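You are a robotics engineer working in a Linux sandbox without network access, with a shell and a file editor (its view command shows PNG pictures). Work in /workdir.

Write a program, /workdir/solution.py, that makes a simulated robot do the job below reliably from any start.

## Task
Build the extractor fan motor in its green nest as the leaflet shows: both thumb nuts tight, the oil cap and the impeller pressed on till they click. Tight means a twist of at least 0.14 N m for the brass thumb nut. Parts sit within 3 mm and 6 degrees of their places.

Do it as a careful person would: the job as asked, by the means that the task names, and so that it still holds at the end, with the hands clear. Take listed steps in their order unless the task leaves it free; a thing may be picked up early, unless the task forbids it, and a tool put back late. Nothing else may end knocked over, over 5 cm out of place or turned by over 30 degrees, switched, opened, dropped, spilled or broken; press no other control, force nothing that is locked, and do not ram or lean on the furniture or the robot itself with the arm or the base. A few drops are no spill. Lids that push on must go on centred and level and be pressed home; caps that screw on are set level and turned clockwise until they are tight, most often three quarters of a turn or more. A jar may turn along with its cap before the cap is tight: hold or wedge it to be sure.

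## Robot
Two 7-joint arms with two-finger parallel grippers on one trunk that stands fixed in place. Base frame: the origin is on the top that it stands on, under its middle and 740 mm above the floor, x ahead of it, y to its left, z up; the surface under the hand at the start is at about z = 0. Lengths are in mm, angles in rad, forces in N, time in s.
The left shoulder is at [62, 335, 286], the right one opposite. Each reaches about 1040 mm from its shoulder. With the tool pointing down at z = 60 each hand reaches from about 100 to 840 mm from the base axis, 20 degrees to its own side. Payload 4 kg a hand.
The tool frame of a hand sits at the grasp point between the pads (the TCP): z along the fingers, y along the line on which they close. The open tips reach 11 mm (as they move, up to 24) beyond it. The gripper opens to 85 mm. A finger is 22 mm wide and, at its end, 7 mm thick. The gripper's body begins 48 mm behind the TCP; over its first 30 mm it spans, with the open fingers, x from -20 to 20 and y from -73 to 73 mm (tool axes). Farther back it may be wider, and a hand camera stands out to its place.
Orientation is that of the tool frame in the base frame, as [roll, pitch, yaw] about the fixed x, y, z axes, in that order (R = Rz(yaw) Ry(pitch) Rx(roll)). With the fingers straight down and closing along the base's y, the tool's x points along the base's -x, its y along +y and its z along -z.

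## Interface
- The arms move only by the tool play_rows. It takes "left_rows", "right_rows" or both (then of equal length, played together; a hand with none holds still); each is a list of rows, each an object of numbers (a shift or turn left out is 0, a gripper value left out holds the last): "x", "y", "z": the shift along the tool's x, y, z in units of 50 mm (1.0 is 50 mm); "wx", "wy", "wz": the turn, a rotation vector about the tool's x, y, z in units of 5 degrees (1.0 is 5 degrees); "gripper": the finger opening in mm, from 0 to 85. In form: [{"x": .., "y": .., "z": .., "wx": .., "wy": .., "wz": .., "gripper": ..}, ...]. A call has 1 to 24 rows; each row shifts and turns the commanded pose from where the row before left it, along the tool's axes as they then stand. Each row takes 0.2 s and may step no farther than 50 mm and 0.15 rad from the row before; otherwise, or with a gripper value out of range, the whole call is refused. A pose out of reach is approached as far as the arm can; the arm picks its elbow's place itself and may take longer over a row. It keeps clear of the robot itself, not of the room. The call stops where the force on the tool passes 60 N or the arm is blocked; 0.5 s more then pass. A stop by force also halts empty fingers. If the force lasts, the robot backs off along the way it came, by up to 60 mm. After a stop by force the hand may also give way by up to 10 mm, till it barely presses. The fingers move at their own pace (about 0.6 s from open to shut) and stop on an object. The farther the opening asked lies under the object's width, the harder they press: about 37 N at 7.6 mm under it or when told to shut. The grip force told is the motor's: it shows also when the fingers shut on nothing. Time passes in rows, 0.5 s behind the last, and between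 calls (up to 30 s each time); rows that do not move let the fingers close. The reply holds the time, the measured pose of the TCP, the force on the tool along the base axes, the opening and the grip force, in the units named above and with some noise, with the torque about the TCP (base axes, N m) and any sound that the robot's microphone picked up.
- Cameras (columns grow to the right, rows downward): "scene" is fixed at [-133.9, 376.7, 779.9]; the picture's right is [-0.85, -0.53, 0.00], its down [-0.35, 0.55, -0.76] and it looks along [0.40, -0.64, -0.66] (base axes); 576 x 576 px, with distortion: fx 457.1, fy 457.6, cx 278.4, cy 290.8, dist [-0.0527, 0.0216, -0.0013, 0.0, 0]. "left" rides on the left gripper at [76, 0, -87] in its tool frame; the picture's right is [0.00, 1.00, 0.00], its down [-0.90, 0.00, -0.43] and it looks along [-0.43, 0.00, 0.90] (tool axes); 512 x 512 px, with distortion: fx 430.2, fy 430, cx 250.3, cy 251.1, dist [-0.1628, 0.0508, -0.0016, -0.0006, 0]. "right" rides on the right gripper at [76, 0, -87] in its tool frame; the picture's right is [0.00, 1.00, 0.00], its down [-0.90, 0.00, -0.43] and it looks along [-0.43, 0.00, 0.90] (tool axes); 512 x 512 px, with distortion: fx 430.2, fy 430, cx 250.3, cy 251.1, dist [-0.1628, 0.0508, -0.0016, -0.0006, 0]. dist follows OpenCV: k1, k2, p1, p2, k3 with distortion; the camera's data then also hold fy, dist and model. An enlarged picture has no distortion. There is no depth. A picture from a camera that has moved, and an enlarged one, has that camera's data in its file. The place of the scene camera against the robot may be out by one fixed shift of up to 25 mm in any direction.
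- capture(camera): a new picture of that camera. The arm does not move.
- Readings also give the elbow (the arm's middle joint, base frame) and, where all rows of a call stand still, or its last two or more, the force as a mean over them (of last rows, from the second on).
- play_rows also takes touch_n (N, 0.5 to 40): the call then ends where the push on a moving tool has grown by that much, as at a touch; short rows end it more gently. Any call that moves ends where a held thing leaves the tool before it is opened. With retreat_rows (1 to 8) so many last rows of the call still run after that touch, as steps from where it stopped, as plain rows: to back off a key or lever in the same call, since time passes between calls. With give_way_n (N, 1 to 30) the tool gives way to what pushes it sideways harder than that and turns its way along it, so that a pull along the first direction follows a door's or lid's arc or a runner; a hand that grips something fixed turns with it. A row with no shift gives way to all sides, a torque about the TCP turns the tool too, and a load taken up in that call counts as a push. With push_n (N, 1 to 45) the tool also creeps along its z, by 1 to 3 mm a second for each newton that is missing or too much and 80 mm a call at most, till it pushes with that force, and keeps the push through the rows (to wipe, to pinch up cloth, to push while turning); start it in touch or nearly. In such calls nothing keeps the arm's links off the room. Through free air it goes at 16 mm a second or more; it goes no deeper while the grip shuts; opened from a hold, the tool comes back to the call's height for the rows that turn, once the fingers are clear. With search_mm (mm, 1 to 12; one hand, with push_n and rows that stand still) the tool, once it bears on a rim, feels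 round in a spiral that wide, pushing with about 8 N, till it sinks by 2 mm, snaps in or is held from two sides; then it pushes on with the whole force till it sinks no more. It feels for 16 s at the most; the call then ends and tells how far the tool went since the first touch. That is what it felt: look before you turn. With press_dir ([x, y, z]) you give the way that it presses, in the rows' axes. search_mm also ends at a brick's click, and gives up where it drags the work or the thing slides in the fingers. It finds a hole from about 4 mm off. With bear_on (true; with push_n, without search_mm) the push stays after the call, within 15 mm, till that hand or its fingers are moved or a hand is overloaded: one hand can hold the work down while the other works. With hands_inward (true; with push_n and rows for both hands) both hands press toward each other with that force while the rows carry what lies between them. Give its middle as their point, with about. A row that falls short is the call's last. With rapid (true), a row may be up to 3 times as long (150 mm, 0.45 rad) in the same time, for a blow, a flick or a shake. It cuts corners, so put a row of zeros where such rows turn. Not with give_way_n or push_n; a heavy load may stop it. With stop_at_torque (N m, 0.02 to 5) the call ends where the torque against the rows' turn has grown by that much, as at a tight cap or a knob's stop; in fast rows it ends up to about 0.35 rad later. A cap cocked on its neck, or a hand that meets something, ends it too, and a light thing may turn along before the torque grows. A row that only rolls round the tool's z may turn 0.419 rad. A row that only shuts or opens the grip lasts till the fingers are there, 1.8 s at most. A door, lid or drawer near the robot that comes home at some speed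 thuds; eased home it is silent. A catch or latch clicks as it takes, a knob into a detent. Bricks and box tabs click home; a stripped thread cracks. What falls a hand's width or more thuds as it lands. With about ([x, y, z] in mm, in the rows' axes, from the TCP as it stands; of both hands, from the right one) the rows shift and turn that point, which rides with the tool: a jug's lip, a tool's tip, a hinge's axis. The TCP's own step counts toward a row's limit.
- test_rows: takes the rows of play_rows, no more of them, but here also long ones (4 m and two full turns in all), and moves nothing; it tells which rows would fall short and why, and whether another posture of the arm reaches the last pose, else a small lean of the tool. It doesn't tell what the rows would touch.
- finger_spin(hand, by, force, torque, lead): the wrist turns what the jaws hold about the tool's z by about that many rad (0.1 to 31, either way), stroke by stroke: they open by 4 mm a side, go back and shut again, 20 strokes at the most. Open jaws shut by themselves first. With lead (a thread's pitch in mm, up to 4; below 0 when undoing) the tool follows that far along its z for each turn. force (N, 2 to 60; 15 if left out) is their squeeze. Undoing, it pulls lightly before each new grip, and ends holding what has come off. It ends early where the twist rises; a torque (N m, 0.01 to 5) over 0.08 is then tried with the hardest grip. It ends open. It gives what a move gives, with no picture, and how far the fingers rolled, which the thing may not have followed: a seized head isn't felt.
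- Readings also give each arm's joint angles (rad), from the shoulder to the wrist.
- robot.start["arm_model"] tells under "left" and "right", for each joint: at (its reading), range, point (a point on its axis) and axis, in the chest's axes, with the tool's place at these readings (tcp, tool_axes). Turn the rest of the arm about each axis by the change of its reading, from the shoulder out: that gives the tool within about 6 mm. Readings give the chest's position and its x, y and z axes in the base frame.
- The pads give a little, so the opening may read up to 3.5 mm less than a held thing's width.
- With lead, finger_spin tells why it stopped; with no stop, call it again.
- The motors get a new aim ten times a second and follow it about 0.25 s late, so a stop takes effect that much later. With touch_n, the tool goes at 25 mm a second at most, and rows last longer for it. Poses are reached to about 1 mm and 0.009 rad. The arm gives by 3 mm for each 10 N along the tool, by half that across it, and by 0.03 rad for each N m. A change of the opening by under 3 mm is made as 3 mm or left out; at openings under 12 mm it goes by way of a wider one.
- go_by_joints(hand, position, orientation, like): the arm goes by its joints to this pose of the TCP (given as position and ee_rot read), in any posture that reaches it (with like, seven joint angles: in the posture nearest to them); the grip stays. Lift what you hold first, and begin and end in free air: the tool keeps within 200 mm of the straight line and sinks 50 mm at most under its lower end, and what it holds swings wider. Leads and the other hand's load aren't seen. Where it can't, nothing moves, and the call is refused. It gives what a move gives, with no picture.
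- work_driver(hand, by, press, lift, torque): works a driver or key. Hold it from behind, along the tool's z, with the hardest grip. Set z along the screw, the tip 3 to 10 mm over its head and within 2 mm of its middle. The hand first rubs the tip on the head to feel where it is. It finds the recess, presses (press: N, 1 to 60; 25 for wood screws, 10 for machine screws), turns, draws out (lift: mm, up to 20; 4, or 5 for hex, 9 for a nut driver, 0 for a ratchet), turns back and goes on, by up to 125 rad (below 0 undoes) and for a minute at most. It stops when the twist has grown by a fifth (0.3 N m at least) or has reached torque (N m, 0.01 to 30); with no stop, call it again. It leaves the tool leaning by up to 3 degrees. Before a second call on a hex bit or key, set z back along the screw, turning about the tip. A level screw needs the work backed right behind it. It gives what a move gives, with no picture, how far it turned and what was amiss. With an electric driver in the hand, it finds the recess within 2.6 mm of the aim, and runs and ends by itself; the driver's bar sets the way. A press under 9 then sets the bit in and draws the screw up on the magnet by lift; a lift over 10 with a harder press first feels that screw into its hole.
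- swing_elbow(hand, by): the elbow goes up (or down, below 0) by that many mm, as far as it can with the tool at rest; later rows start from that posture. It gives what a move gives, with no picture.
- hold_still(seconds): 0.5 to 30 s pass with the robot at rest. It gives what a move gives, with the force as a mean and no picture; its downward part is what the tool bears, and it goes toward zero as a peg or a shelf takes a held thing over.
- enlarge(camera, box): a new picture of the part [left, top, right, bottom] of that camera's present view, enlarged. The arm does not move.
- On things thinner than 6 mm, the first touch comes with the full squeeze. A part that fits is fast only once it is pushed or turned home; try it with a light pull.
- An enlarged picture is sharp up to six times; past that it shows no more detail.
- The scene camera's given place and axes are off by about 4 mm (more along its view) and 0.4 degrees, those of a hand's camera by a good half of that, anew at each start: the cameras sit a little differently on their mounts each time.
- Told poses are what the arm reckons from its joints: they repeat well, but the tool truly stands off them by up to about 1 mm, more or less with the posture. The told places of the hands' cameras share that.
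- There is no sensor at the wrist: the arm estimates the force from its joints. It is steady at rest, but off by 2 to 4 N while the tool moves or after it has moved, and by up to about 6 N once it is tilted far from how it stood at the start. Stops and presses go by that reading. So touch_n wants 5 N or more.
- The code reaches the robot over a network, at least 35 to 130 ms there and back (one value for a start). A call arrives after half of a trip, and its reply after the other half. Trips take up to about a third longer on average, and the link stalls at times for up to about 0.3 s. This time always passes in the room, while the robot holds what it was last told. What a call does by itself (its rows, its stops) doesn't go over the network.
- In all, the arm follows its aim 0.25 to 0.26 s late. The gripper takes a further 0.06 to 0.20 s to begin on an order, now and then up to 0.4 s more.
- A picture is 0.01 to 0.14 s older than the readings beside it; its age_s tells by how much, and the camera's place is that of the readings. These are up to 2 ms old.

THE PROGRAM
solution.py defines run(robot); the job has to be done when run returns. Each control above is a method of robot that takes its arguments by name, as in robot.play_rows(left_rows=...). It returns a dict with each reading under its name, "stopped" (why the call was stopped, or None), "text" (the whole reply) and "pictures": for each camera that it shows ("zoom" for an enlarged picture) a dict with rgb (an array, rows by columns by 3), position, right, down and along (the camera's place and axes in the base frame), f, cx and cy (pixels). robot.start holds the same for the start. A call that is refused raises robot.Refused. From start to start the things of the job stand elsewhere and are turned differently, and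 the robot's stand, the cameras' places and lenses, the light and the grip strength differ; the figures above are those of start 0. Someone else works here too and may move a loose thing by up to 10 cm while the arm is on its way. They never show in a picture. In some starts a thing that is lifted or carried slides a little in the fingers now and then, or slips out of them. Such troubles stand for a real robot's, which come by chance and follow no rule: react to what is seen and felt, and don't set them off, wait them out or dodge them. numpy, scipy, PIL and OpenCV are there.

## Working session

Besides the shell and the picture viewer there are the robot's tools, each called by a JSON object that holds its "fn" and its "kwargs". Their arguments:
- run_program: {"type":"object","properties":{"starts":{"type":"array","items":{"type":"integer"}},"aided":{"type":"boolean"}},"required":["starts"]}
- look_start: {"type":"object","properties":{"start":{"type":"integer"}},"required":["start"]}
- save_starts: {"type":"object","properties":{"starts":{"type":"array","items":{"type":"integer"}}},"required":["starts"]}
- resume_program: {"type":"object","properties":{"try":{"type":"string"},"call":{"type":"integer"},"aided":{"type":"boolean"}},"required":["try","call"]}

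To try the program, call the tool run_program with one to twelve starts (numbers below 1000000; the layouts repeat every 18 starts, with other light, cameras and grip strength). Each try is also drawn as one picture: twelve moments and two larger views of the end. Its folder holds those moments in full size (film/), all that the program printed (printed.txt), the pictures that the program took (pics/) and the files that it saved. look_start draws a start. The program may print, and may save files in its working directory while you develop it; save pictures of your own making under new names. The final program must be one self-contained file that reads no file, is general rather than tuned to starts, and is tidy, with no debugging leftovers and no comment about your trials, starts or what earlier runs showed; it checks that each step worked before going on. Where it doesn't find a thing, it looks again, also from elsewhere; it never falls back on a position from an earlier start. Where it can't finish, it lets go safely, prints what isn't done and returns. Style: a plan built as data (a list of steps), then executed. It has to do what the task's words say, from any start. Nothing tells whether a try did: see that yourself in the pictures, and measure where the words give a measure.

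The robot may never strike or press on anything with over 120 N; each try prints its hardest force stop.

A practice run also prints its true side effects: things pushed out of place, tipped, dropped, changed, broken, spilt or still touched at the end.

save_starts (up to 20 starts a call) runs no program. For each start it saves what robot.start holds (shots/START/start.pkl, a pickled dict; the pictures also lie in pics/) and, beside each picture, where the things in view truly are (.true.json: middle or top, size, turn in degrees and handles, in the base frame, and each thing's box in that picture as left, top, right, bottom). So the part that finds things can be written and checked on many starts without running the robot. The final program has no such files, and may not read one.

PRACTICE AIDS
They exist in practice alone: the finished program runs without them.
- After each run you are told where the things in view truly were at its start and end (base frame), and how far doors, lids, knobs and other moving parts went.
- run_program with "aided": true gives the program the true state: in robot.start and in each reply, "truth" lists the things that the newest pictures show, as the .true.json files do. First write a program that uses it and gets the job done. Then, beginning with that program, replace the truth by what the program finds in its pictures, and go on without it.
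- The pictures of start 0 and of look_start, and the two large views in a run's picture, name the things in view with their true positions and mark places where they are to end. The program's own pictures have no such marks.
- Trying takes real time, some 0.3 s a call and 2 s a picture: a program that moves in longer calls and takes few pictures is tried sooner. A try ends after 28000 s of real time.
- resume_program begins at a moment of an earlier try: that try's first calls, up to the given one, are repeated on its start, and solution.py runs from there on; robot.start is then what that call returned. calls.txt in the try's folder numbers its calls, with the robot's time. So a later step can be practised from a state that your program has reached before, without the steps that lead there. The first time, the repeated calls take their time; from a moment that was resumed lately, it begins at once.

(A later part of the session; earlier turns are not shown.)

```bash
cd /workdir && cat src/30_vision.py
```

```text
# ---------------------------------------------------------------- seeing

class View:
    """One picture with its camera. covers lists the (shape, pose) pairs that stand in the way."""

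    def __init__(self, picture, mount=Pose(), covers=()):
        u, _, v = np.linalg.svd(np.column_stack([picture[k] for k in ('right', 'down', 'along')]))
        self.camera = Pose(picture['position'], u @ v) @ mount
        self.f, self.centre = picture['f'], np.array([picture['cx'], picture['cy']])
        self.rgb, self.covers = picture['rgb'], list(covers)
        self.size = np.array(self.rgb.shape[1::-1])

    @cached_property
    def light(self):
        return cv2.GaussianBlur(np.log(self.rgb.astype(np.float32) + 20), (0, 0), 0.8)

    @cached_property
    def sharp(self):
        """Where the picture has sharp edges, which shadows and grain have not."""
        detail = self.light - cv2.GaussianBlur(self.light, (0, 0), 2.5)
        lines = np.linalg.norm(cv2.GaussianBlur(edge_field(detail), (0, 0), 1.5), axis=2) > 0.2
        _, patches, sizes, _ = cv2.connectedComponentsWithStats(lines.astype(np.uint8))
        return cv2.dilate((lines & (sizes[patches, cv2.CC_STAT_AREA] > 30)).astype(np.uint8), disc(2))

    @cached_property
    def bare(self):
        """Where the picture may show the bare table."""
        off = self.light - np.median(self.light[::4, ::4][self.sharp[::4, ::4] == 0], axis=0)
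        return (self.sharp == 0) & (np.ptp(off, axis=2) < 0.13) & (off[..., 1] > -0.7)

    def project(self, points):
        local = (points - self.camera.p) @ self.camera.R
        return self.centre + self.f * local[..., :2] / np.maximum(local[..., 2:], 1)

    def shows(self, points, border=4):
        pixels = self.project(points)
        return ((pixels > border) & (pixels < self.size - 1 - border)).all(-1)

    def ground(self, pixel, z=0.0):
        """Where the ray through a pixel meets the height z."""
        ray = self.camera.R @ np.append((np.asarray(pixel) - self.centre) / self.f, 1)
        return self.camera.p + ray * (z - self.camera.p[2]) / min(ray[2], -1e-3)

    def pixel_size(self, point):
        return (point - self.camera.p) @ self.camera.R[:, 2] / self.f

    def visible(self, bodies, covers=()):
        """The edge points of some (shape, pose) pairs that the picture should show, and their directions."""
        points, directions = [], []
        for shape, pose in bodies:
            samples = shape.samples(pose.inverse()(self.camera.p))
            points.append(pose(samples[:, :3]))
            directions.append(samples[:, 3:] @ pose.R.T)
        points, directions = np.vstack(points), np.vstack(directions)
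        keep = np.flatnonzero(self.shows(points))
        for shape, pose in [*bodies, *((shape.cover, pose) for shape, pose in [*covers, *self.covers])]:
            local = pose.inverse()
            inside = local(points[keep])
            keep = keep[~shape.hides(inside, local(self.camera.p)) & ~shape.holds(inside)]
        return points[keep], directions[keep]

    def unexplained(self, bodies):
        """An image that is 0 along the edges of the bodies and 1 elsewhere."""
        image = np.ones(self.rgb.shape[:2], np.float32)
        for point in self.visible(bodies)[0] if bodies else ():
            cv2.circle(image, np.round(self.project(point)).astype(int).tolist(), round(1.2 / self.pixel_size(point)), 0, -1)
        return image

    def silhouette(self, shape, pose):
        """A mask of the picture's part that the shape's solids take up."""
        mask = np.zeros(self.rgb.shape[:2], np.uint8)
        for points in shape.lumps:
            cv2.fillConvexPoly(mask, cv2.convexHull(np.round(self.project(pose(points))).astype(np.int32)), 1)
        return mask

    def colour(self, shape, pose):
        """A thing's colour against the bare table around it; None if it does not stand on bare table."""
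        inside, size = self.silhouette(shape, pose), self.pixel_size(pose.p)
        left, top, width, height = cv2.boundingRect(inside)
        rim = int(25 / size)
        near = np.s_[max(0, top - rim):top + height + rim, max(0, left - rim):left + width + rim]
        inside, light = inside[near], self.light[near]
        away = cv2.distanceTransform(1 - inside, cv2.DIST_L2, 3) * size
        own, ring = cv2.erode(inside, disc(1)) > 0, (away > 5) & (away < 25)
        around = ring & self.bare[near]
        if own.sum() < 10 or around.sum() <= 0.25 * ring.sum():
            return None
        return np.median(light[own], axis=0) - np.median(light[around], axis=0)

    def normals(self, points, directions):
        pixels = self.project(points)
        along = unit(self.project(points + 0.1 * directions) - pixels)
        return pixels, np.column_stack([-along[:, 1], along[:, 0]])

    def nearest_edges(self, points, directions, reach):
        """For each model point: how far across (px) the picture's edge lies, how sure that is, and the normal."""
        pixels, normals = self.normals(points, directions)
        along = normals[:, ::-1] * [1, -1]
        steps = np.arange(-int(2.5 * reach + 3), int(2.5 * reach + 3) + 1.0)
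        strips = []
        for k in (-2, 0, 2):
            grid = (pixels[:, None] + steps[:, None] * normals[:, None] + k * along[:, None]).astype(np.float32)
            strips.append(cv2.remap(self.light, grid, None, cv2.INTER_LINEAR, borderMode=cv2.BORDER_REPLICATE))
        profile = sum(strips) / 3
        slope = np.linalg.norm(profile[:, 2:] - profile[:, :-2], axis=2)
        lengthwise = np.linalg.norm(strips[2] - strips[0], axis=2)[:, 2:-2] / 2
        before, here, after = slope[:, :-2], slope[:, 1:-1], slope[:, 2:]
        peak = (here > before) & (here >= after)
        where = steps[2:-2] + peak * 0.5 * (before - after) / np.where(peak, before - 2 * here + after, 1)
        strength = here ** 2 / (here ** 2 + 0.06 ** 2 + (3 * lengthwise) ** 2)
        weight = peak * strength * np.exp(-where ** 2 / (2 * reach ** 2))
        total = weight.sum(1)
        return (weight * where).sum(1) / (total + 1e-9), weight.max(1), normals

    def lock(self, points, directions, span):
        """The shift in the picture (px, up to span mm) that best lays the model's edges on the picture's."""
        size = self.pixel_size(points.mean(0))
        shrink = max(1.0, 0.3 / size)
        light = cv2.resize(self.light, None, fx=1 / shrink, fy=1 / shrink, interpolation=cv2.INTER_AREA)
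        field = cv2.GaussianBlur(edge_field(light), (0, 0), 0.8)
        pixels, normals = self.normals(points, directions)
        pixels = (pixels + 0.5) / shrink - 0.5
        r = int(span / size / shrink) + 1
        field = cv2.copyMakeBorder(field, r, r + 2, r, r + 2, cv2.BORDER_CONSTANT)
        pattern = np.zeros((light.shape[0] + 2, light.shape[1] + 2, 2), np.float32)
        i, j = np.round(pixels).astype(int).T
        np.add.at(pattern, (j, i), doubled(normals))
        scores = cv2.matchTemplate(field, pattern, cv2.TM_CCORR)
        return (np.array(cv2.minMaxLoc(scores)[3]) - r) * shrink


def disc(radius):
    return cv2.getStructuringElement(cv2.MORPH_ELLIPSE, (2 * radius + 1, 2 * radius + 1))


def doubled(normals):
    """Directions as vectors of twice their angle, so that opposite ones are alike."""
    x, y = normals[..., 0], normals[..., 1]
    return np.stack([x * x - y * y, 2 * x * y], -1)


def edge_field(light):
    """Per pixel: the doubled direction of the edge there, of length 0 (none) to 1 (clear)."""
    dx, dy = (cv2.Sobel(light, cv2.CV_32F, *order, scale=0.25) for order in ((1, 0), (0, 1)))
    xx, yy, xy = (dx * dx).sum(2), (dy * dy).sum(2), (dx * dy).sum(2)
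    return np.dstack([xx - yy, 2 * xy]) / (xx + yy + 0.07 ** 2)[..., None]


@dataclass
class Fit:
    pose: Pose
    score: float
    points: int = 0

    @property
    def evidence(self):
        """Grows with the edges that are found, and shrinks with those that are not."""
        return (self.score - 0.3) * self.points


def best(fits):
    return max(fits, key=lambda found: found.score)


def fit(bodies, pose, views, slack, tilt, spin, covers=(), span=0.0, pivot=None, rough=False):
    """Lays a model on the edges in the views, starting from pose and kept near it.

    bodies is a shape, or (shape, pose) pairs that move as one. slack (mm along the base axes),
    tilt and spin (rad) tell how far off the start may be; span (mm) first searches that far sideways,
    and a rough start is first drawn to edges farther off.
    The score is the share of the model's edges that the pictures show.
    """
    bodies = [(bodies, Pose())] if isinstance(bodies, Shape) else bodies
    pivot = bodies[0][0].middle if pivot is None else np.array(pivot, float)
    stiffness = np.diag(1 / np.array([*np.broadcast_to(slack, 3), tilt, tilt, spin], float) ** 2)
    start = pose

    def edges():
        found = [(v, *v.visible([(s, pose @ p) for s, p in bodies], covers)) for v in views]
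        local = pose.inverse()
        return [(v, local(points), directions @ pose.R) for v, points, directions in found if len(points) > 15]

    def step(rows):
        moved = np.append(pose(pivot) - start(pivot), turn_of(pose.R @ start.R.T))
        matrix, pull = stiffness.copy(), -stiffness @ moved
        for view, points, normals, offsets, weights in rows:
            local = (points - view.camera.p) @ view.camera.R
            across = np.column_stack([normals, -(normals * local[:, :2]).sum(1) / local[:, 2]])
            across = across @ view.camera.R.T * view.f / local[:, 2:]
            jacobian = np.hstack([across, np.cross(points - pose(pivot), across)])
            matrix += jacobian.T @ (jacobian * weights[:, None])
            pull += jacobian.T @ (weights * offsets)
        change = np.linalg.solve(matrix, pull)
        R = turn(change[3:]) @ pose.R
        return Pose(pose(pivot) + change[:3] - R @ pivot, R)

    seen = edges()
    if not seen:
        return Fit(pose, 0.0)
    if span:
        marks = [(v, points.mean(0), v.lock(pose(points), directions @ pose.R.T, span)) for v, points, directions in seen]
        for _ in range(3):
            pose = step([(view, np.tile(pose(mark), (2, 1)), np.eye(2),
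                          shift + view.project(start(mark)) - view.project(pose(mark)), np.ones(2))
                         for view, mark, shift in marks])
    for reaches in [(12, 12, 9, 9, 6, 6)] * rough + [(4, 4, 3, 3, 2), (2, 1.5, 1.5, 1, 1, 1)]:
        seen = edges()
        for reach in reaches:
            rows = []
            for view, points, directions in seen:
                wide = max(1.0, reach * min(1.0, 0.25 / view.pixel_size(pose(pivot))))
                offsets, sure, normals = view.nearest_edges(pose(points), directions @ pose.R.T, wide)
                weights = sure / (sure + 0.3) * min(1, 250 / len(points)) / (0.5 + wide ** 2)
                rows.append((view, pose(points), normals, offsets, weights))
            pose = step(rows)
    sure = [view.nearest_edges(pose(points), directions @ pose.R.T, 1.3)[1] for view, points, directions in seen]
    return Fit(pose, float(np.concatenate(sure).mean()), sum(map(len, sure))) if sure else Fit(pose, 0.0)
```

```bash
cd /workdir && cat src/35_finding.py
```

```text
# ---------------------------------------------------------------- finding things on the table

@dataclass(eq=False)
class Thing:
    """A doubtful thing needs a closer look before it is taken."""
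    kind: Kind
    pose: Pose
    doubtful: bool = False

    @property
    def body(self):
        return self.kind.shape, self.pose

    @property
    def middle(self):
        return self.pose(self.kind.shape.middle)

    @property
    def cloud(self):
        return self.pose(self.kind.shape.cloud)

    def overlaps(self, other):
        """Whether the two would have to run through each other."""
        if np.linalg.norm(self.middle - other.middle) > 140:
            return False
        mine, theirs = self.cloud, other.cloud
        if other.kind is NEST:
            return other.kind.shape.holds(other.pose.inverse()(mine[mine[:, 2] > 10])).sum() > 0.05 * len(mine)
        outline = cv2.convexHull(theirs[:, :2].astype(np.float32))
        return cv2.pointPolygonTest(outline, tuple(self.middle[:2]), True) > (-8 if other.kind is self.kind else 0)

    def sunk_in(self, other):
        """The share of it that would lie inside the other."""
        return other.kind.shape.holds(other.pose.inverse()(self.cloud)).mean()

    def resembles(self, pose):
        """Whether a pose is much the same as its own."""
        turned = self.pose.R.T @ pose.R
        angle = np.linalg.norm(turn_of(turned)) if self.kind.folds else math.acos(np.clip(turned[2, 2], -1, 1))
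        return angle < 0.38 and np.linalg.norm(pose(self.kind.shape.middle) - self.middle) < 6

    def views_of(self, views, share=0.6):
        """The views, three at most, that show the most of it."""
        shown = [(view.shows(self.cloud[::5]).mean(), view) for view in views]
        return [view for part, view in sorted(shown, key=lambda pair: -pair[0])[:3] if part >= share]

    def has_its_colour(self, views):
        colours = [colour for view in views if (colour := view.colour(*self.body)) is not None]
        return bool(colours) and self.kind.tint.matches(*np.median(colours, axis=0))

    def right_way_round(self, views):
        """Its pose, or the pose half a turn on, whichever has the brass where the views show it."""
        def brassiness(pose):
            total = 0.0
            for view in views:
                pixels = view.project(pose(self.kind.brass)).astype(np.float32)[None]
                near = disc(math.ceil(1.2 / view.pixel_size(pose.p)))
                yellow = cv2.dilate(view.light[..., 0] - view.light[..., 2], near)
                total += cv2.remap(yellow, pixels, None, cv2.INTER_LINEAR, borderMode=cv2.BORDER_REPLICATE).sum()
            return total

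        if self.kind.brass is None or self.pose.tilt > 0.3:
            return self.pose
        return max(self.pose, self.pose @ standing(0, 0, 0, math.pi), key=brassiness)


@lru_cache(maxsize=None)
def template(kind, fall):
    """Some of the level edges that show from above when the thing rests in that way: points and headings."""
    rest, shape, found = kind.resting(fall), kind.shape, []
    for k in range(3):
        samples = shape.showing(rest.inverse()(about_z(0.4 + k * 2.1) @ [150, 0, 420]))
        found.append(np.hstack([rest(samples[:, :3]), samples[:, 3:] @ rest.R.T]))
    found = np.vstack(found)
    found = found[np.abs(found[:, 5]) < 0.6]
    found = found[np.random.default_rng(0).permutation(len(found))[:90]]
    return found[:, :3], np.arctan2(found[:, 4], found[:, 3])


class Plan:
    """A view's edges as if its camera looked straight down, less those of known bodies. Rows run along x."""

    def __init__(self, view, grain, blur, known=()):
        outline = np.array([view.ground(pixel * view.size)[:2] for pixel in np.ndindex(2, 2)])
        self.eye, self.grain, self.low, self.high = view.camera.p, grain, outline.min(0), outline.max(0)
        x, y = np.meshgrid(*(np.arange(a, b, grain) for a, b in zip(self.low, self.high)), indexing='ij')
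        pixels = view.project(np.dstack([x, y, 0 * x])).astype(np.float32)
        light, wanted = (cv2.remap(image, pixels, None, cv2.INTER_LINEAR, borderMode=cv2.BORDER_REPLICATE)
                         for image in (view.light, view.unexplained(known)))
        wanted *= ((pixels > 2) & (pixels < view.size - 3)).all(-1)
        field = np.dstack([edge_field(light), np.ones(x.shape, np.float32)]) * wanted[..., None]
        self.field = cv2.GaussianBlur(field, (0, 0), blur / grain)

    def at_height(self, z, origin, cell, cells):
        """The edges on a grid, if they all lay at that height; the third channel tells where the view counts."""
        scale = self.eye[2] / (self.eye[2] - z)
        shift = (self.eye[:2] + (origin - self.eye[:2]) * scale - self.low) / self.grain
        step = scale * cell / self.grain
        return cv2.warpAffine(self.field, np.array([[step, 0, shift[1]], [0, step, shift[0]]]), cells[::-1],
                              flags=cv2.INTER_LINEAR | cv2.WARP_INVERSE_MAP)


class Chart:
    """The plans of many views laid over each other, for finding things that rest on the table in known ways."""
    CELL, LEVEL, RIM = 1.5, 4.0, 56

    def __init__(self, views):
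        self.views, self.plans, self.layers = views, [Plan(view, 0.75, 0.9) for view in views], {}
        corners = np.array([corner for plan in self.plans for corner in (plan.low, plan.high)])
        self.origin = corners.min(0) - self.RIM * self.CELL
        self.cells = (np.ptp(corners, axis=0) / self.CELL).astype(int) + 2 * self.RIM

    def layer(self, level):
        if level not in self.layers:
            total = sum(plan.at_height(level * self.LEVEL, self.origin, self.CELL, self.cells) for plan in self.plans)
            self.layers[level] = [total[..., k] / np.maximum(total[..., 2], 1) for k in (0, 1)]
        return self.layers[level]

    def proposals(self, kind, fall, number=50):
        """The poses at which the thing's level edges lie best on the chart's."""
        points, headings = template(kind, fall)
        folds = kind.folds if fall in (0, OVER) else 1
        turns = math.ceil(2 * math.pi * np.linalg.norm(points[:, :2], axis=1).mean() / 3.5 / folds) if folds else 1
        yaws = np.arange(turns) * 2 * math.pi / max(folds, 1) / turns
        h, w = self.cells - 2 * self.RIM
        top, top_yaw = np.zeros((h, w), np.float32), np.zeros((h, w), np.float32)
        for yaw in yaws:
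            total = np.zeros((h, w), np.float32)
            cells = np.round((points @ about_z(yaw).T) / [self.CELL, self.CELL, self.LEVEL]).astype(int)
            for (i, j, level), heading in zip(cells + [self.RIM, self.RIM, 0], 2 * (headings + yaw)):
                for field, share in zip(self.layer(level), (math.cos(heading), -math.sin(heading))):
                    cv2.scaleAdd(field[i:i + h, j:j + w], share, total, total)
            top_yaw[total > top] = yaw
            top = np.maximum(top, total)
        peaks = np.argwhere((top == cv2.dilate(top, np.ones((9, 9), np.uint8))) & (top > 0.03 * len(points)))
        peaks = peaks[np.argsort(-top[tuple(peaks.T)])[:number]]
        return [standing(*(self.origin + (peak + self.RIM) * self.CELL), 0, top_yaw[tuple(peak)]) @ kind.resting(fall)
                for peak in peaks]


ASPECTS = all_round(180)
LOGGING = []


@lru_cache(maxsize=None)
def aspect(kind, index):
    """Some of the edge samples that show from one of the ASPECTS, about the middle, and how many there are in all."""
    samples = kind.shape.showing(kind.shape.middle + 450 * ASPECTS[index])
    chosen = samples[np.random.default_rng(0).permutation(len(samples))[:48]]
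    return chosen[:, :3] - kind.shape.middle, chosen[:, 3:], len(samples)


def attitudes(kind):
    """Axes for all the ways in which a thing can be turned, some 15 degrees apart."""
    if not kind.folds:
        return [swing(UP, axis) for axis in ASPECTS]
    ups = [up for up in ASPECTS if math.atan2(up[1], up[0]) % (2 * math.pi) <= 2 * math.pi / kind.folds]
    return [about_z(k * math.pi / 12) @ swing(up, UP) for up in ups for k in range(24)]


def sweep(kind, views, known, centre, reach, highest):
    """Likely poses, in any attitude, of a thing within reach of a place and with its foot no higher than highest."""
    cell = max(0.8, kind.size / 48)
    n, rim = 2 * round(reach / cell) + 1, math.ceil(0.7 * kind.size / cell)
    origin = centre[:2] - (n // 2 + rim) * cell
    heights = np.arange(0, highest + kind.size / 2 + 5 * cell, 4 * cell)
    stacks = []
    for view in views:
        plan = Plan(view, 0.3, 0.8 * cell, known)
        stack = np.array([plan.at_height(z, origin, cell, (n + 2 * rim,) * 2)[..., :2] for z in heights])
        stack /= np.linalg.norm(stack, axis=-1, keepdims=True) + 0.3 / cell
        stacks.append(np.moveaxis(stack, -1, 0).copy())
    found = []
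    for axes in attitudes(kind):
        foot = -((kind.shape.cloud - kind.shape.middle) @ axes[2]).min()
        first = round(foot / (4 * cell))
        levels = np.s_[first:first + 1 + math.ceil(highest / (4 * cell))]
        total = np.zeros((len(heights[levels]), n, n), np.float32)
        for view, stack in zip(views, stacks):
            eye = view.camera.p - [*centre[:2], foot + highest / 2]
            points, directions, count = aspect(kind, int(np.argmax(ASPECTS @ (eye @ axes))))
            points, directions = points @ axes.T, directions @ axes.T
            cast = (points[:, :2] * eye[2] - eye[:2] * points[:, 2:]) / (eye[2] - points[:, 2:])
            headings = math.sqrt(count) * doubled(unit(directions[:, :2] * eye[2] - eye[:2] * directions[:, 2:]))
            for (i, j), heading in zip(np.round(cast / cell).astype(int) + rim, (headings * (1, -1)).tolist()):
                for field, share in zip(stack, heading):
                    total += share * field[levels, i:i + n, j:j + n]
        k, i, j = np.unravel_index(total.argmax(), total.shape)
        middle = np.array([*(origin + np.add((i, j), rim) * cell), foot + k * 4 * cell])
        found.append(Fit(Pose(middle - axes @ kind.shape.middle, axes), total.max()))
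    return [seen.pose for seen in sorted(found, key=lambda seen: -seen.score)]


class Bench:
    """What is known of the table: the nest, the loose things, the parts built in and the open ground."""
    CELL, ORIGIN, CELLS = 4.0, np.array([-200.0, -1000.0]), (280, 440)
    SURE = 0.4

    def __init__(self, posts):
        self.nest, self.loose, self.built, self.posts = None, [], [], posts
        self.used = np.zeros((0, 2))
        self.open, self.first_open = np.zeros(self.CELLS, bool), None
        self.ground = np.dstack([*(np.indices(self.CELLS) * self.CELL + self.ORIGIN[:, None, None]), np.zeros(self.CELLS)])
        self.heaps = np.zeros((0, 3))

    @property
    def fixed(self):
        return [self.nest] * bool(self.nest) + self.built

    @property
    def things(self):
        return self.fixed + self.loose

    def tallest_near(self, point):
        """The height of the tallest loose thing that may stand there by now."""
        return max([20] + [thing.cloud[:, 2].max() for thing in self.loose if np.linalg.norm((point - thing.middle)[:2]) < 150])

    def missing(self, kind):
        return kind.count - sum(thing.kind is kind for thing in self.things)

    def check(self, thing, views):
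        """How well the views show the thing near its pose, and the better pose."""
        views = thing.views_of(views)
        if not views or not thing.has_its_colour(views):
            return Fit(thing.pose, 0.0)
        covers = [other.body for other in self.things if other is not thing and np.linalg.norm(other.middle - thing.middle) < 100]
        upright = thing.pose.tilt < 0.03
        return fit(thing.kind.shape, thing.right_way_round(views), views,
                   (3, 3, 0.5 if upright else 2), 0.002 if upright else 0.1, 0.1, covers)

    def update(self, views):
        """Forgets the things that the views no longer show, and looks in them for those not known."""
        self.loose = [thing for thing in self.loose
                      if not thing.views_of(views, 1.0) or self.check(thing, views).score > 0.8 * self.SURE]
        chart = Chart(views)
        for kind in KINDS:
            self.find(chart, kind, [0], self.SURE + 0.12)
        for kind in KINDS:
            self.find(chart, kind, sorted({0, *kind.rests}), self.SURE)
        self.map_ground(views)

    def find(self, chart, kind, falls, least):
        """Takes in the best matches for the things of this kind that are still missing."""
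        def room_for(thing):
            clear = all(np.linalg.norm(thing.middle[:2] - (x, y)) > radius for x, y, radius in self.posts)
            return clear and thing.middle[0] > -20 and not any(thing.overlaps(other) for other in self.things)

        found = []
        for fall in falls if self.missing(kind) else ():
            hopefuls = (Thing(kind, pose) for pose in chart.proposals(kind, fall))
            fits = (self.check(thing, chart.views) for thing in hopefuls if room_for(thing))
            tried = itertools.islice((seen for seen in fits if seen.score > 0), 3 + 2 * kind.count)
            found += [seen for seen in tried if seen.score > least + 0.08 * bool(fall)]
        for seen in sorted(found, key=lambda seen: -seen.score):
            thing = Thing(kind, seen.pose, doubtful=self.first_open is not None or seen.pose.tilt > 0.1)
            if self.missing(kind) and room_for(thing):
                if kind is NEST:
                    self.nest = thing
                else:
                    self.loose.append(thing)
                self.used = np.vstack([self.used, thing.middle[:2]])

    def identify(self, kind, views, centre, reach):
        """Takes in the thing of that kind that the views show near a place, in any attitude; tells if there is one."""
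        near = [thing for thing in self.things if np.linalg.norm((thing.middle - centre)[:2]) < reach + 130]
        known = [thing.body for thing in near]
        beneath = [thing.cloud[:, 2].max() for thing in self.fixed
                   if np.linalg.norm((thing.cloud - centre)[:, :2], axis=1).min() < reach]
        hopefuls, found = [], []
        for pose in sweep(kind, views, known, centre, reach, max(beneath, default=0)):
            if len(hopefuls) < 30 and not any(thing.resembles(pose) for thing in hopefuls):
                hopefuls.append(Thing(kind, pose))
        for thing in hopefuls:
            seen = fit(kind.shape, thing.pose, views, 4.0, 0.2, 0.2, known, rough=True)
            thing.pose = seen.pose
            if thing.cloud[:, 2].min() > -2.5 and sum(thing.sunk_in(other) for other in near) < 0.08:
                found.append(seen)
        LOGGING[:] = found
        seen = max(found, key=lambda seen: seen.evidence, default=None)
        if seen is None or seen.score < self.SURE:
            return False
        self.loose.append(Thing(kind, seen.pose))
        return True

    def map_ground(self, views):
        """Ground is open where some view shows it plain. The rest is taken for steep heaps."""
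        covered, plain = np.zeros(self.CELLS, bool), np.zeros(self.CELLS, bool)
        for view in views:
            busy = view.sharp.copy()
            for thing in self.things:
                if view.shows(thing.middle, -150):
                    busy[cv2.dilate(view.silhouette(*thing.body), disc(13)) > 0] = 0
            busy = cv2.morphologyEx(busy, cv2.MORPH_CLOSE, disc(24))
            shown = view.shows(self.ground)
            i, j = view.project(self.ground[shown]).astype(int).T
            covered |= shown
            plain[shown] |= busy[j, i] == 0
        self.open[covered] = plain[covered]
        if self.first_open is None:
            self.first_open = self.open.copy()
        unknown = cv2.morphologyEx((~self.open).astype(np.uint8), cv2.MORPH_OPEN, np.ones((3, 3), np.uint8))
        _, patches, sizes, _ = cv2.connectedComponentsWithStats(1 - unknown)
        unknown[sizes[patches, cv2.CC_STAT_AREA] < 1500] = 1
        depth = cv2.distanceTransform(unknown, cv2.DIST_L2, 5) * self.CELL
        tops = (self.ground + np.clip(1.6 * depth, 22, 290)[..., None] * UP)[::2, ::2]
        self.heaps = tops[(depth[::2, ::2] > 0) & (depth[::2, ::2] < 220)]

    def changes(self, near):
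        """The places where something unknown has come to stand on open ground, the nearest first."""
        _, _, sizes, middles = cv2.connectedComponentsWithStats((self.first_open & ~self.open).astype(np.uint8))
        places = [np.append(middle[::-1] * self.CELL + self.ORIGIN, 0) for middle, size in zip(middles[1:], sizes[1:])
                  if min(size[cv2.CC_STAT_WIDTH], size[cv2.CC_STAT_HEIGHT]) > 1]
        return sorted(places, key=lambda place: np.linalg.norm(place - near))

    def obstacles(self, near, reach=330.0, without=None):
        """Points on whatever stands within reach of a place."""
        ring = np.array([(math.cos(a), math.sin(a), z) for a in np.arange(0, 6.28, 0.15) for z in range(10, 400, 15)])
        points = np.vstack([self.heaps] + [ring * (radius, radius, 1) + (x, y, 0) for x, y, radius in self.posts]
                           + [thing.cloud for thing in self.things if thing is not without])
        return points[np.linalg.norm(points[:, :2] - near[:2], axis=1) < reach]

    def free_spots(self, near, without):
        """Places with bare table around them, in the area where the parts lie; the roomy and near ones first."""
        taken = np.zeros(self.CELLS, np.uint8)
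        cells = np.round((self.obstacles(near, 1e4, without)[:, :2] - self.ORIGIN) / self.CELL).astype(int)
        taken[tuple(np.clip(cells, 0, np.subtract(self.CELLS, 1)).T)] = 1
        room = cv2.distanceTransform(1 - taken, cv2.DIST_L2, 5) * self.CELL
        area = cv2.convexHull(np.round((self.used - self.ORIGIN) / self.CELL).astype(np.int32)[:, ::-1])
        room *= cv2.fillConvexPoly(np.zeros(self.CELLS, np.uint8), area, 1) * self.open
        merit = (np.minimum(room, 75) - 0.06 * np.linalg.norm(self.ground - near, axis=2))[::5, ::5]
        spots = np.argwhere(room[::5, ::5] > 25)
        return [self.ground[5 * i, 5 * j] for i, j in spots[np.argsort(-merit[tuple(spots.T)])]]
```

```bash
cd /workdir && cat src/40_arm.py src/50_grasping.py
```

```text
# ---------------------------------------------------------------- an arm

FINGERS_DOWN = np.diag([1.0, -1.0, -1.0])
UPPER_ARM, FOREARM, HAND = 420.8, 314.3, 309.5
OPEN = 85.0


class Trouble(Exception):
    """Something went otherwise than planned."""


class Arm:
    """Moves one arm and takes the pictures of its camera. tool is its measured pose, aim the commanded one."""

    def __init__(self, robot, side):
        self.robot, self.side, start = robot, side, robot.start
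        self.outward = 1 if side == 'left' else -1
        self.shoulder = np.add(start['chest position'], [*start['arm_model'][side]['point'][0][:2], 0])
        self.heard = ''
        self.read(start)
        self.aim, self.mount = self.tool, Pose()
        self.lens = View(start['pictures'][side])
        self.lens.camera = self.tool.inverse() @ self.lens.camera

    def read(self, reply):
        position, angles, self.width, self.joints, self.force, self.torque = (
            reply[f'{self.side}_{name}']
            for name in ('position', 'ee_rot', 'grip_width', 'joint angles', 'ft_force', 'ft_torque'))
        self.heard += str(reply.get('heard', ''))
        self.tool = Pose(position, Rotation.from_euler('xyz', angles).as_matrix())
        return reply

    def send(self, control, **arguments):
        try:
            return getattr(self.robot, control)(**arguments)
        except self.robot.Refused as refusal:
            raise Trouble(f'{control} was refused: {refusal}') from None

    def call(self, control, **arguments):
        """Runs one of the robot's own routines with this hand."""
        reply = self.read(self.send(control, hand=self.side, **arguments))
        self.aim = self.tool
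        return reply

    def play(self, rows, **options):
        return self.read(self.send('play_rows', **{f'{self.side}_rows': rows}, **options))

    def refresh(self):
        self.read(self.send('hold_still', seconds=0.5))
        self.aim = self.tool

    def follow(self, poses, stride=48.0, twist=0.145, opening=None, **options):
        """Goes through the poses in straight lines, by stride mm and twist rad a row at most."""
        rows, at = [], self.aim
        for pose in poses:
            shift, rotation = pose.p - at.p, turn_of(at.R.T @ pose.R)
            if np.linalg.norm(shift) + np.linalg.norm(rotation) < 1e-3 and pose is not poses[-1]:
                continue
            n = max(1, math.ceil(np.linalg.norm(shift) / stride), math.ceil(np.linalg.norm(rotation) / twist))
            for k in range(n):
                steps = [*(shift @ at.R @ turn(rotation * k / n) / 50), *(np.degrees(rotation) / 5)]
                rows.append({name: float(step / n) for name, step in zip(('x', 'y', 'z', 'wx', 'wy', 'wz'), steps)})
            at = pose
        if opening is not None:
            rows[0]['gripper'] = float(min(opening, OPEN))
        if np.linalg.norm(at.p - self.aim.p) > 12 and not options:
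            rows += [{}] * 2
        for first in range(0, len(rows), 24):
            reply = self.play(rows[first:first + 24], **options)
            if reply['stopped']:
                break
        off = self.tool.p - at.p
        trust = 1.0 if reply['stopped'] or np.linalg.norm(off) > 1.2 else 0.55
        self.aim = Pose(at.p + trust * off, at.R @ turn(trust * turn_of(at.R.T @ self.tool.R)))
        return reply

    def go(self, *poses, **options):
        """A move through free air, which has to arrive."""
        for way, allowed in ((poses, 1.5), (poses[-1:], 3.0)):
            reply = self.follow(way, **options)
            if reply['stopped']:
                raise Trouble(f'the {self.side} arm was stopped: {reply["stopped"]}')
            miss = self.tool.inverse() @ poses[-1]
            miss = max(np.linalg.norm(miss.p), 120 * np.linalg.norm(turn_of(miss.R)))
            if miss < allowed:
                return
            if miss > 25:
                break
        raise Trouble(f'the {self.side} arm fell short of its aim')

    def push(self, force, rows=6, **options):
        """Presses straight down with that force."""
        reply = self.play([{}] * rows, push_n=force, press_dir=[float(c) for c in -self.tool.R[2]], **options)
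        self.aim = self.tool
        return reply

    def roll(self, by, opening=None):
        """Sets the fingers, if asked, and then turns the tool about its own axis."""
        n = math.ceil(abs(by) / 0.41) or 1
        fingers = [] if opening is None else [{'gripper': float(opening)}]
        reply = self.play(fingers + [{'wz': math.degrees(by / n) / 5}] * n)
        self.aim = self.tool
        if reply['stopped']:
            raise Trouble(f'the {self.side} arm was stopped: {reply["stopped"]}')

    def set_fingers(self, opening):
        return self.play([{'gripper': float(np.clip(opening, 0, OPEN))}])

    def posture(self, tool):
        """Bearing and distance of the wrist from the shoulder, height of the TCP, lean (two) and spin of the tool."""
        wrist = tool.p - HAND * tool.R[:, 2] - self.shoulder
        bearing = math.atan2(wrist[1], wrist[0])
        axes = about_z(-bearing) @ tool.R
        lean = swing(-UP, axes[:, 2])
        across = lean.T @ axes[:, 0]
        return np.array([bearing, math.hypot(*wrist[:2]), tool.p[2], *turn_of(lean)[:2], math.atan2(across[1], across[0])])

    def tool_at(self, bearing, distance, height, lean_x=0.0, lean_y=0.0, spin=0.0):
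        axes = about_z(bearing) @ turn([lean_x, lean_y, 0]) @ about_z(spin) @ FINGERS_DOWN
        x, y, _ = self.shoulder + distance * about_z(bearing)[:, 0] + HAND * axes[:, 2]
        return Pose((x, y, height), axes)

    def upright(self, place, spin=0.0):
        """The tool's pose at a place, with the fingers straight down."""
        return self.tool_at(*self.posture(Pose(place, FINGERS_DOWN))[:3], spin=spin)

    def reaches(self, tool):
        """Whether the arm gets there with its elbow up and its joints clear of their stops."""
        bearing, distance, height, _, _, spin = self.posture(tool)
        rise = height - HAND * tool.R[2, 2] - self.shoulder[2]
        fold = (distance ** 2 + rise ** 2 - UPPER_ARM ** 2 - FOREARM ** 2) / (2 * UPPER_ARM * FOREARM)
        if not -0.795 < fold < 0.9 or not -1.3 < self.outward * bearing < 1.9 or abs(spin) > 2.6:
            return False
        elbow = math.acos(fold)
        pitch = math.atan2(distance, rise) + math.atan2(UPPER_ARM * math.sin(elbow), FOREARM + UPPER_ARM * fold)
        along = tool.R[:, 2] @ about_z(bearing) @ about_y(pitch)
        return along[2] > math.cos(1.9) and along[0] > -0.1

    def ceiling(self, tool):
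        """The greatest height to which the arm can raise the tool at its place."""
        rise = math.sqrt(max(0.0, (0.975 * (UPPER_ARM + FOREARM)) ** 2 - self.posture(tool)[1] ** 2))
        return self.shoulder[2] + rise + HAND * tool.R[2, 2]

    def route(self, goal, stride):
        """Poses from the present one round the shoulder to the goal, two for each row of that stride."""
        a, b = self.posture(self.aim), self.posture(goal)
        a[5] += 2 * math.pi * round((-self.outward * self.joints[6] - a[5]) / (2 * math.pi))
        fine = [self.tool_at(*(a + (b - a) * share)) for share in np.linspace(0, 1, 21)]
        rows = max(max(np.linalg.norm(q.p - p.p) / (stride - 1), np.linalg.norm(turn_of(p.R.T @ q.R)) / 0.14)
                   for p, q in zip(fine, fine[1:])) * 20
        return [self.tool_at(*(a + (b - a) * share)) for share in np.linspace(0, 1, 2 * math.ceil(rows) + 1)]

    def raise_elbow(self):
        if abs(self.joints[2]) > 0.4:
            self.call('swing_elbow', by=200.0)

    def picture(self, box):
        picture = self.send('enlarge', camera=self.side, box=[int(edge) for edge in box])['pictures']['zoom']
        return View(picture, self.mount, [(fingers_shape(round(self.width, 1)), self.tool)])

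    def look_at(self, points, border=8):
        """An enlarged picture that takes in the points."""
        pixels = self.lens.project((self.tool @ self.lens.camera @ self.mount @ self.lens.camera.inverse()).inverse()(points))
        low, high, full = pixels.min(0), pixels.max(0), self.lens.size[0]
        size = np.clip((high - low).max() + 2 * border, full / 5, full)
        corner = np.clip((low + high - size) / 2, 0, full - size)
        return self.picture([*corner, *(corner + size)])

    def calibrate(self):
        """Finds how the camera really sits, from where it sees the open pads."""
        pads = pads_shape(self.width)
        views = [self.look_at(self.tool(pads.edges[side * pads.edges[:, 1] > 0, :3]), 20) for side in (-1, 1)]
        for view in views:
            view.covers = []
        camera = views[0].camera
        seen = best(fit(pads, self.tool.shifted(camera.R[:, 2] * depth), views, slack=5.0, tilt=0.006, spin=0.006,
                        span=8.0, pivot=self.lens.camera.p) for depth in np.arange(-12, 13, 3))
        if seen.score < 0.7:
            raise Trouble(f'the {self.side} camera does not show its fingers clearly')
        self.mount = self.mount @ camera.inverse() @ self.tool @ seen.pose.inverse() @ camera


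# ---------------------------------------------------------------- choosing how to take hold

LEANS = np.radians([0, 10, -10, 18, -18, 26, -26, 35, -35, 45, -45, 55, -55])
LEAST_ROOM, TIP_GAP = 0.8, 8.0


def clearance(tool, blocks, points):
    """The least gap between blocks that ride with the tool and some points; below 0 if one is inside."""
    local = tool.inverse()(points).astype(np.float32)
    local = local[(np.abs(local[:, :2]) < 125).all(1)]
    gap = 25.0
    for low, high in np.array(blocks, np.float32).reshape(-1, 3, 2).transpose(0, 2, 1):
        gap = np.maximum(low - local, local - high).max(1).min(initial=gap)
    return float(gap)


def lowest(tool, blocks):
    """The height of the blocks' lowest corner."""
    return tool.p[2] + (np.reshape(blocks, (-1, 3, 2)) * tool.R[2][:, None]).min(2).sum(1).min()


@dataclass
class Hold:
    """A way for an arm to hold a thing: held is the thing's pose in the tool's axes."""
    arm: Arm
    kind: Kind
    grip: Grip
    held: Pose
    opening: float = OPEN
    tilt_at_pick: float = 0.0

    @property
    def lean(self):
        return math.acos(np.clip(-self.held.R[2, 2], -1, 1))

    @property
    def likeness(self):
        """The same for holds that differ only in how a round thing is turned."""
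        turned = self.held.R if self.kind.folds else self.held.R[:, 2]
        return self.arm, self.grip, round(self.held.p[0]), *turned.round(2).ravel()

    @property
    def pose(self):
        return self.arm.tool @ self.held

    @property
    def on_something(self):
        return self.arm.width > self.grip.shut + 1.0

    @property
    def as_planned(self):
        return self.on_something and -3.8 < self.arm.width - self.grip.width < 1.8

    def slid_poses(self):
        """Poses that the thing may have taken by sliding down or swinging between the pads."""
        pivot = Pose(self.pose(self.grip.point), self.arm.tool.R)
        return [(pivot @ Pose(R=about_y(angle)) @ pivot.inverse() @ self.pose).raised(-drop)
                for angle in (0, -0.15, 0.15, -0.35, 0.35) for drop in (0, 4, 8, 12)]

    @property
    def squashed(self):
        """The thing's shape and its distortion: a soft thing is only as wide as the gap between the pads."""
        share = min(1.0, (self.arm.width + 0.1) / self.grip.width) if self.grip.soft else 1.0
        return self.kind.shape, Pose(R=self.held.R.T @ np.diag([1, share, 1]) @ self.held.R)

    def tool_for(self, pose):
        return pose @ self.held.inverse()

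    def room(self, pose, points, opening):
        """How much room the hand has with the thing at that pose; below 0 where it can't be there."""
        tool, fingers = self.tool_for(pose), finger_blocks(self.grip.width, min(opening, OPEN))
        if not (self.arm.reaches(tool) and self.arm.reaches(tool.raised(80))):
            return -1.0
        if lowest(tool, fingers) < 0.5 or lowest(tool, BODY) < 10:
            return -1.0
        return min(clearance(tool, fingers, points), clearance(tool, BODY, points) - 4)

    def strain(self, pose):
        """A measure of how awkward the arm stands with the thing at that pose."""
        _, distance, _, lean_x, lean_y, spin = self.arm.posture(self.tool_for(pose))
        return (5 * math.hypot(lean_x, lean_y) + 0.25 * spin ** 2
                + max(0, 275 - distance) / 15 + max(0, distance - 520) / 60)


def tool_poses(thing, grip):
    """The poses of the tool from which its pads close on the grip."""
    axis, point = thing.pose.R[:, 2], thing.pose(grip.point)
    level = abs(axis[2]) > 0.9
    if grip.across is not None:
        closings = [side * thing.pose.R @ grip.across for side in (-1, 1)]
    elif level:
        closings = [thing.pose.R @ about_z(k * math.pi / 12)[:, 0] for k in range(24)]
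    else:
        closings = [turn(axis * roll) @ unit(np.cross(axis, UP)) * side for side in (-1, 1) for roll in (0, -0.3, 0.3)]
    pads = finger_blocks(grip.width, grip.width)
    for closing in (c for c in closings if abs(c[2]) < 0.6):
        down = -np.sign(axis[2]) * axis if level else unit(closing * closing[2] - UP)
        for lean in LEANS:
            along = turn(closing * lean) @ down
            axes = np.column_stack([np.cross(closing, along), closing, along])
            at_corner = np.clip(-15 * lean, -6.5, 6.5)
            for aside in (at_corner,) if level else (at_corner, 0) if lean else (0, -7, 7):
                tool = Pose(point - axes @ [aside, 0, tip_reach(grip.width) - grip.bite], axes)
                yield tool.raised(np.clip(1.5 - lowest(tool, pads), 0, 3))


def ways_to_pick(thing, arms, bench, most_lean=math.pi):
    """(cost, hold) for each way to take the thing from where it lies, the best first."""
    points, ways = bench.obstacles(thing.middle, without=thing), []
    for rank, grip in enumerate(thing.kind.grips):
        for tool in tool_poses(thing, grip):
            if -tool.R[:, 2] @ thing.pose.R[:, 2] < math.cos(most_lean) - 1e-3:
                continue
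            reaching = [arm for arm in arms if arm.reaches(tool)]
            own = finger_blocks(grip.width + 2, min(grip.width + 12, OPEN)) + BODY
            if not reaching or clearance(tool, own, thing.cloud) < 0.1:
                continue
            for arm in reaching:
                hold = Hold(arm, thing.kind, grip, tool.inverse() @ thing.pose, min(grip.width + 12, OPEN))
                room = hold.room(thing.pose, points, hold.opening)
                if room < 4:
                    hold.opening = min(grip.width + 6, OPEN)
                    room = hold.room(thing.pose, points, hold.opening) - 0.01
                    room = min(room, 4)
                if room > LEAST_ROOM:
                    off_middle = abs(hold.held(grip.point)[0])
                    ways.append((hold.strain(thing.pose) + 10 / room + off_middle / 5 + 3 * rank + 3 * arms.index(arm), hold))
    return sorted(ways, key=lambda way: way[0])


def ways_down(hold, poses, points):
    """(cost, pose) for those of the poses in which the hand can leave the held thing, the best first."""
    rooms = ((hold.room(pose, points, hold.grip.width + 4), pose) for pose in poses)
    return sorted(((hold.strain(pose) + 8 / room, pose) for room, pose in rooms if room > LEAST_ROOM), key=lambda way: way[0])


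def like_poses(kind, pose):
    turns = kind.folds or 24
    return [pose @ standing(0, 0, 0, k * 2 * math.pi / turns) for k in range(turns)]


def way_to_seat(thing, seat, most_lean, arms, bench):
    """The best (hold, pose at the seat) that takes the thing there in one go; None if there is none."""
    points, found, tried = bench.obstacles(seat.p, without=thing), [], set()
    for cost, hold in ways_to_pick(thing, arms, bench, most_lean):
        if hold.likeness not in tried and cost < min((way[0] for way in found), default=math.inf):
            tried.add(hold.likeness)
            found += [(cost + more, hold, pose) for more, pose in ways_down(hold, like_poses(thing.kind, seat), points)]
    return min(found, key=lambda way: way[0])[1:] if found else None


def rest_poses(hold, fall, spot):
    """Poses, turned every way, in which to let the thing go over a spot so that it rests at that tilt."""
    kind, (_, closing, along) = hold.kind, hold.held.R
    aside = (0, -np.sign(along[1]), 0) if kind.folds else unit(along * (-1, -1, 0))
    up = unit(math.cos(fall) * UP + math.sin(fall) * np.array(aside))
    if abs(up @ closing) > 0.3 or up @ along > -0.5:
        return
    pads = finger_blocks(hold.grip.width, hold.grip.width + 4)
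    for k in range(16):
        axes = about_z(k * math.pi / 8) @ swing(up, UP)
        pose = Pose([*(spot - axes @ kind.shape.middle)[:2], -(kind.shape.cloud @ axes[2]).min()], axes)
        yield pose.raised(np.clip(1.5 - lowest(hold.tool_for(pose), pads), 0, 10))


def ways_to_lay(thing, holds, bench, rests):
    """(hold, pose) for ways to lay the thing on a free spot in one of those rests: a few for each unlike hold."""
    spots, shape = bench.free_spots(thing.middle, thing), thing.kind.shape
    holds = {hold.likeness: hold for hold in holds[::-1]}.values()
    for fall, hold in itertools.product(rests, list(holds)[::-1]):
        roomy = [spot for spot in spots if 285 < np.linalg.norm((spot - hold.arm.shoulder)[:2]) < 690]
        ways = []
        for rank, spot in enumerate(roomy[:48:6]):
            poses = [pose for pose in rest_poses(hold, fall, spot) if hold.arm.reaches(hold.tool_for(pose))]
            if poses and len(ways) < 16:
                points = bench.obstacles(spot, without=thing)
                poses = [pose for pose in poses if clearance(pose, [np.column_stack([shape.low, shape.high]).ravel()], points) > 12]
                ways += [(cost + 0.3 * rank, pose) for cost, pose in ways_down(hold, poses, points)]
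        for _, pose in sorted(ways, key=lambda way: way[0])[:12]:
            yield hold, pose


def way_round(thing, direct, moves, arms, bench):
    """(hold, pose) for the first of so many moves over the table, after which the thing has a direct way."""
    holds, before = [hold for _, hold in ways_to_pick(thing, arms, bench)], thing.pose
    rests = thing.kind.rests[:1] if moves == 1 else [fall for fall in thing.kind.rests if fall <= before.tilt + 0.5]
    for fall in rests:
        for hold, pose in list(itertools.islice(ways_to_lay(thing, holds, bench, [fall]), 36 // moves)):
            thing.pose = pose
            serves = direct(thing) if moves == 1 else way_round(thing, direct, moves - 1, arms, bench)
            thing.pose = before
            if serves:
                return hold, pose
    return None


def way_to_drag(thing, arms, bench):
    """(arm, tool, shift) for finger tips that press on the thing's top and draw it out into the open; or None."""
    cloud, points = thing.cloud, bench.obstacles(thing.middle, without=thing)
    beside, blocks = KDTree(points[points[:, 2] > cloud[:, 2].min() + 2]), finger_blocks(TIP_GAP, TIP_GAP) + BODY
    top = cloud[cloud[:, 2] > cloud[:, 2].max() - 0.6].mean(0)

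    def freedom(shift):
        return sum(math.log(0.5 + min(25, beside.query(cloud + share * shift)[0].min())) for share in np.linspace(0.1, 1, 10))

    shifts = sorted((35 * about_z(k * math.pi / 8)[:, 0] for k in range(16)), key=freedom, reverse=True)
    for shift, aside, arm, spin in itertools.product(shifts[:4], (0, -7, 7), arms, (0, 0.5, -0.5, 1, -1, 1.5, -1.5, 2.2, -2.2)):
        tool = arm.upright(top + UP * tip_reach(TIP_GAP), spin) @ Pose((aside, TIP_GAP / 2 + 3, 0))
        way = [tool.shifted(share * shift) for share in np.linspace(0, 1, 5)]
        if all(arm.reaches(pose) and clearance(pose, blocks, points) > LEAST_ROOM for pose in way):
            return arm, tool, shift
    return None
```

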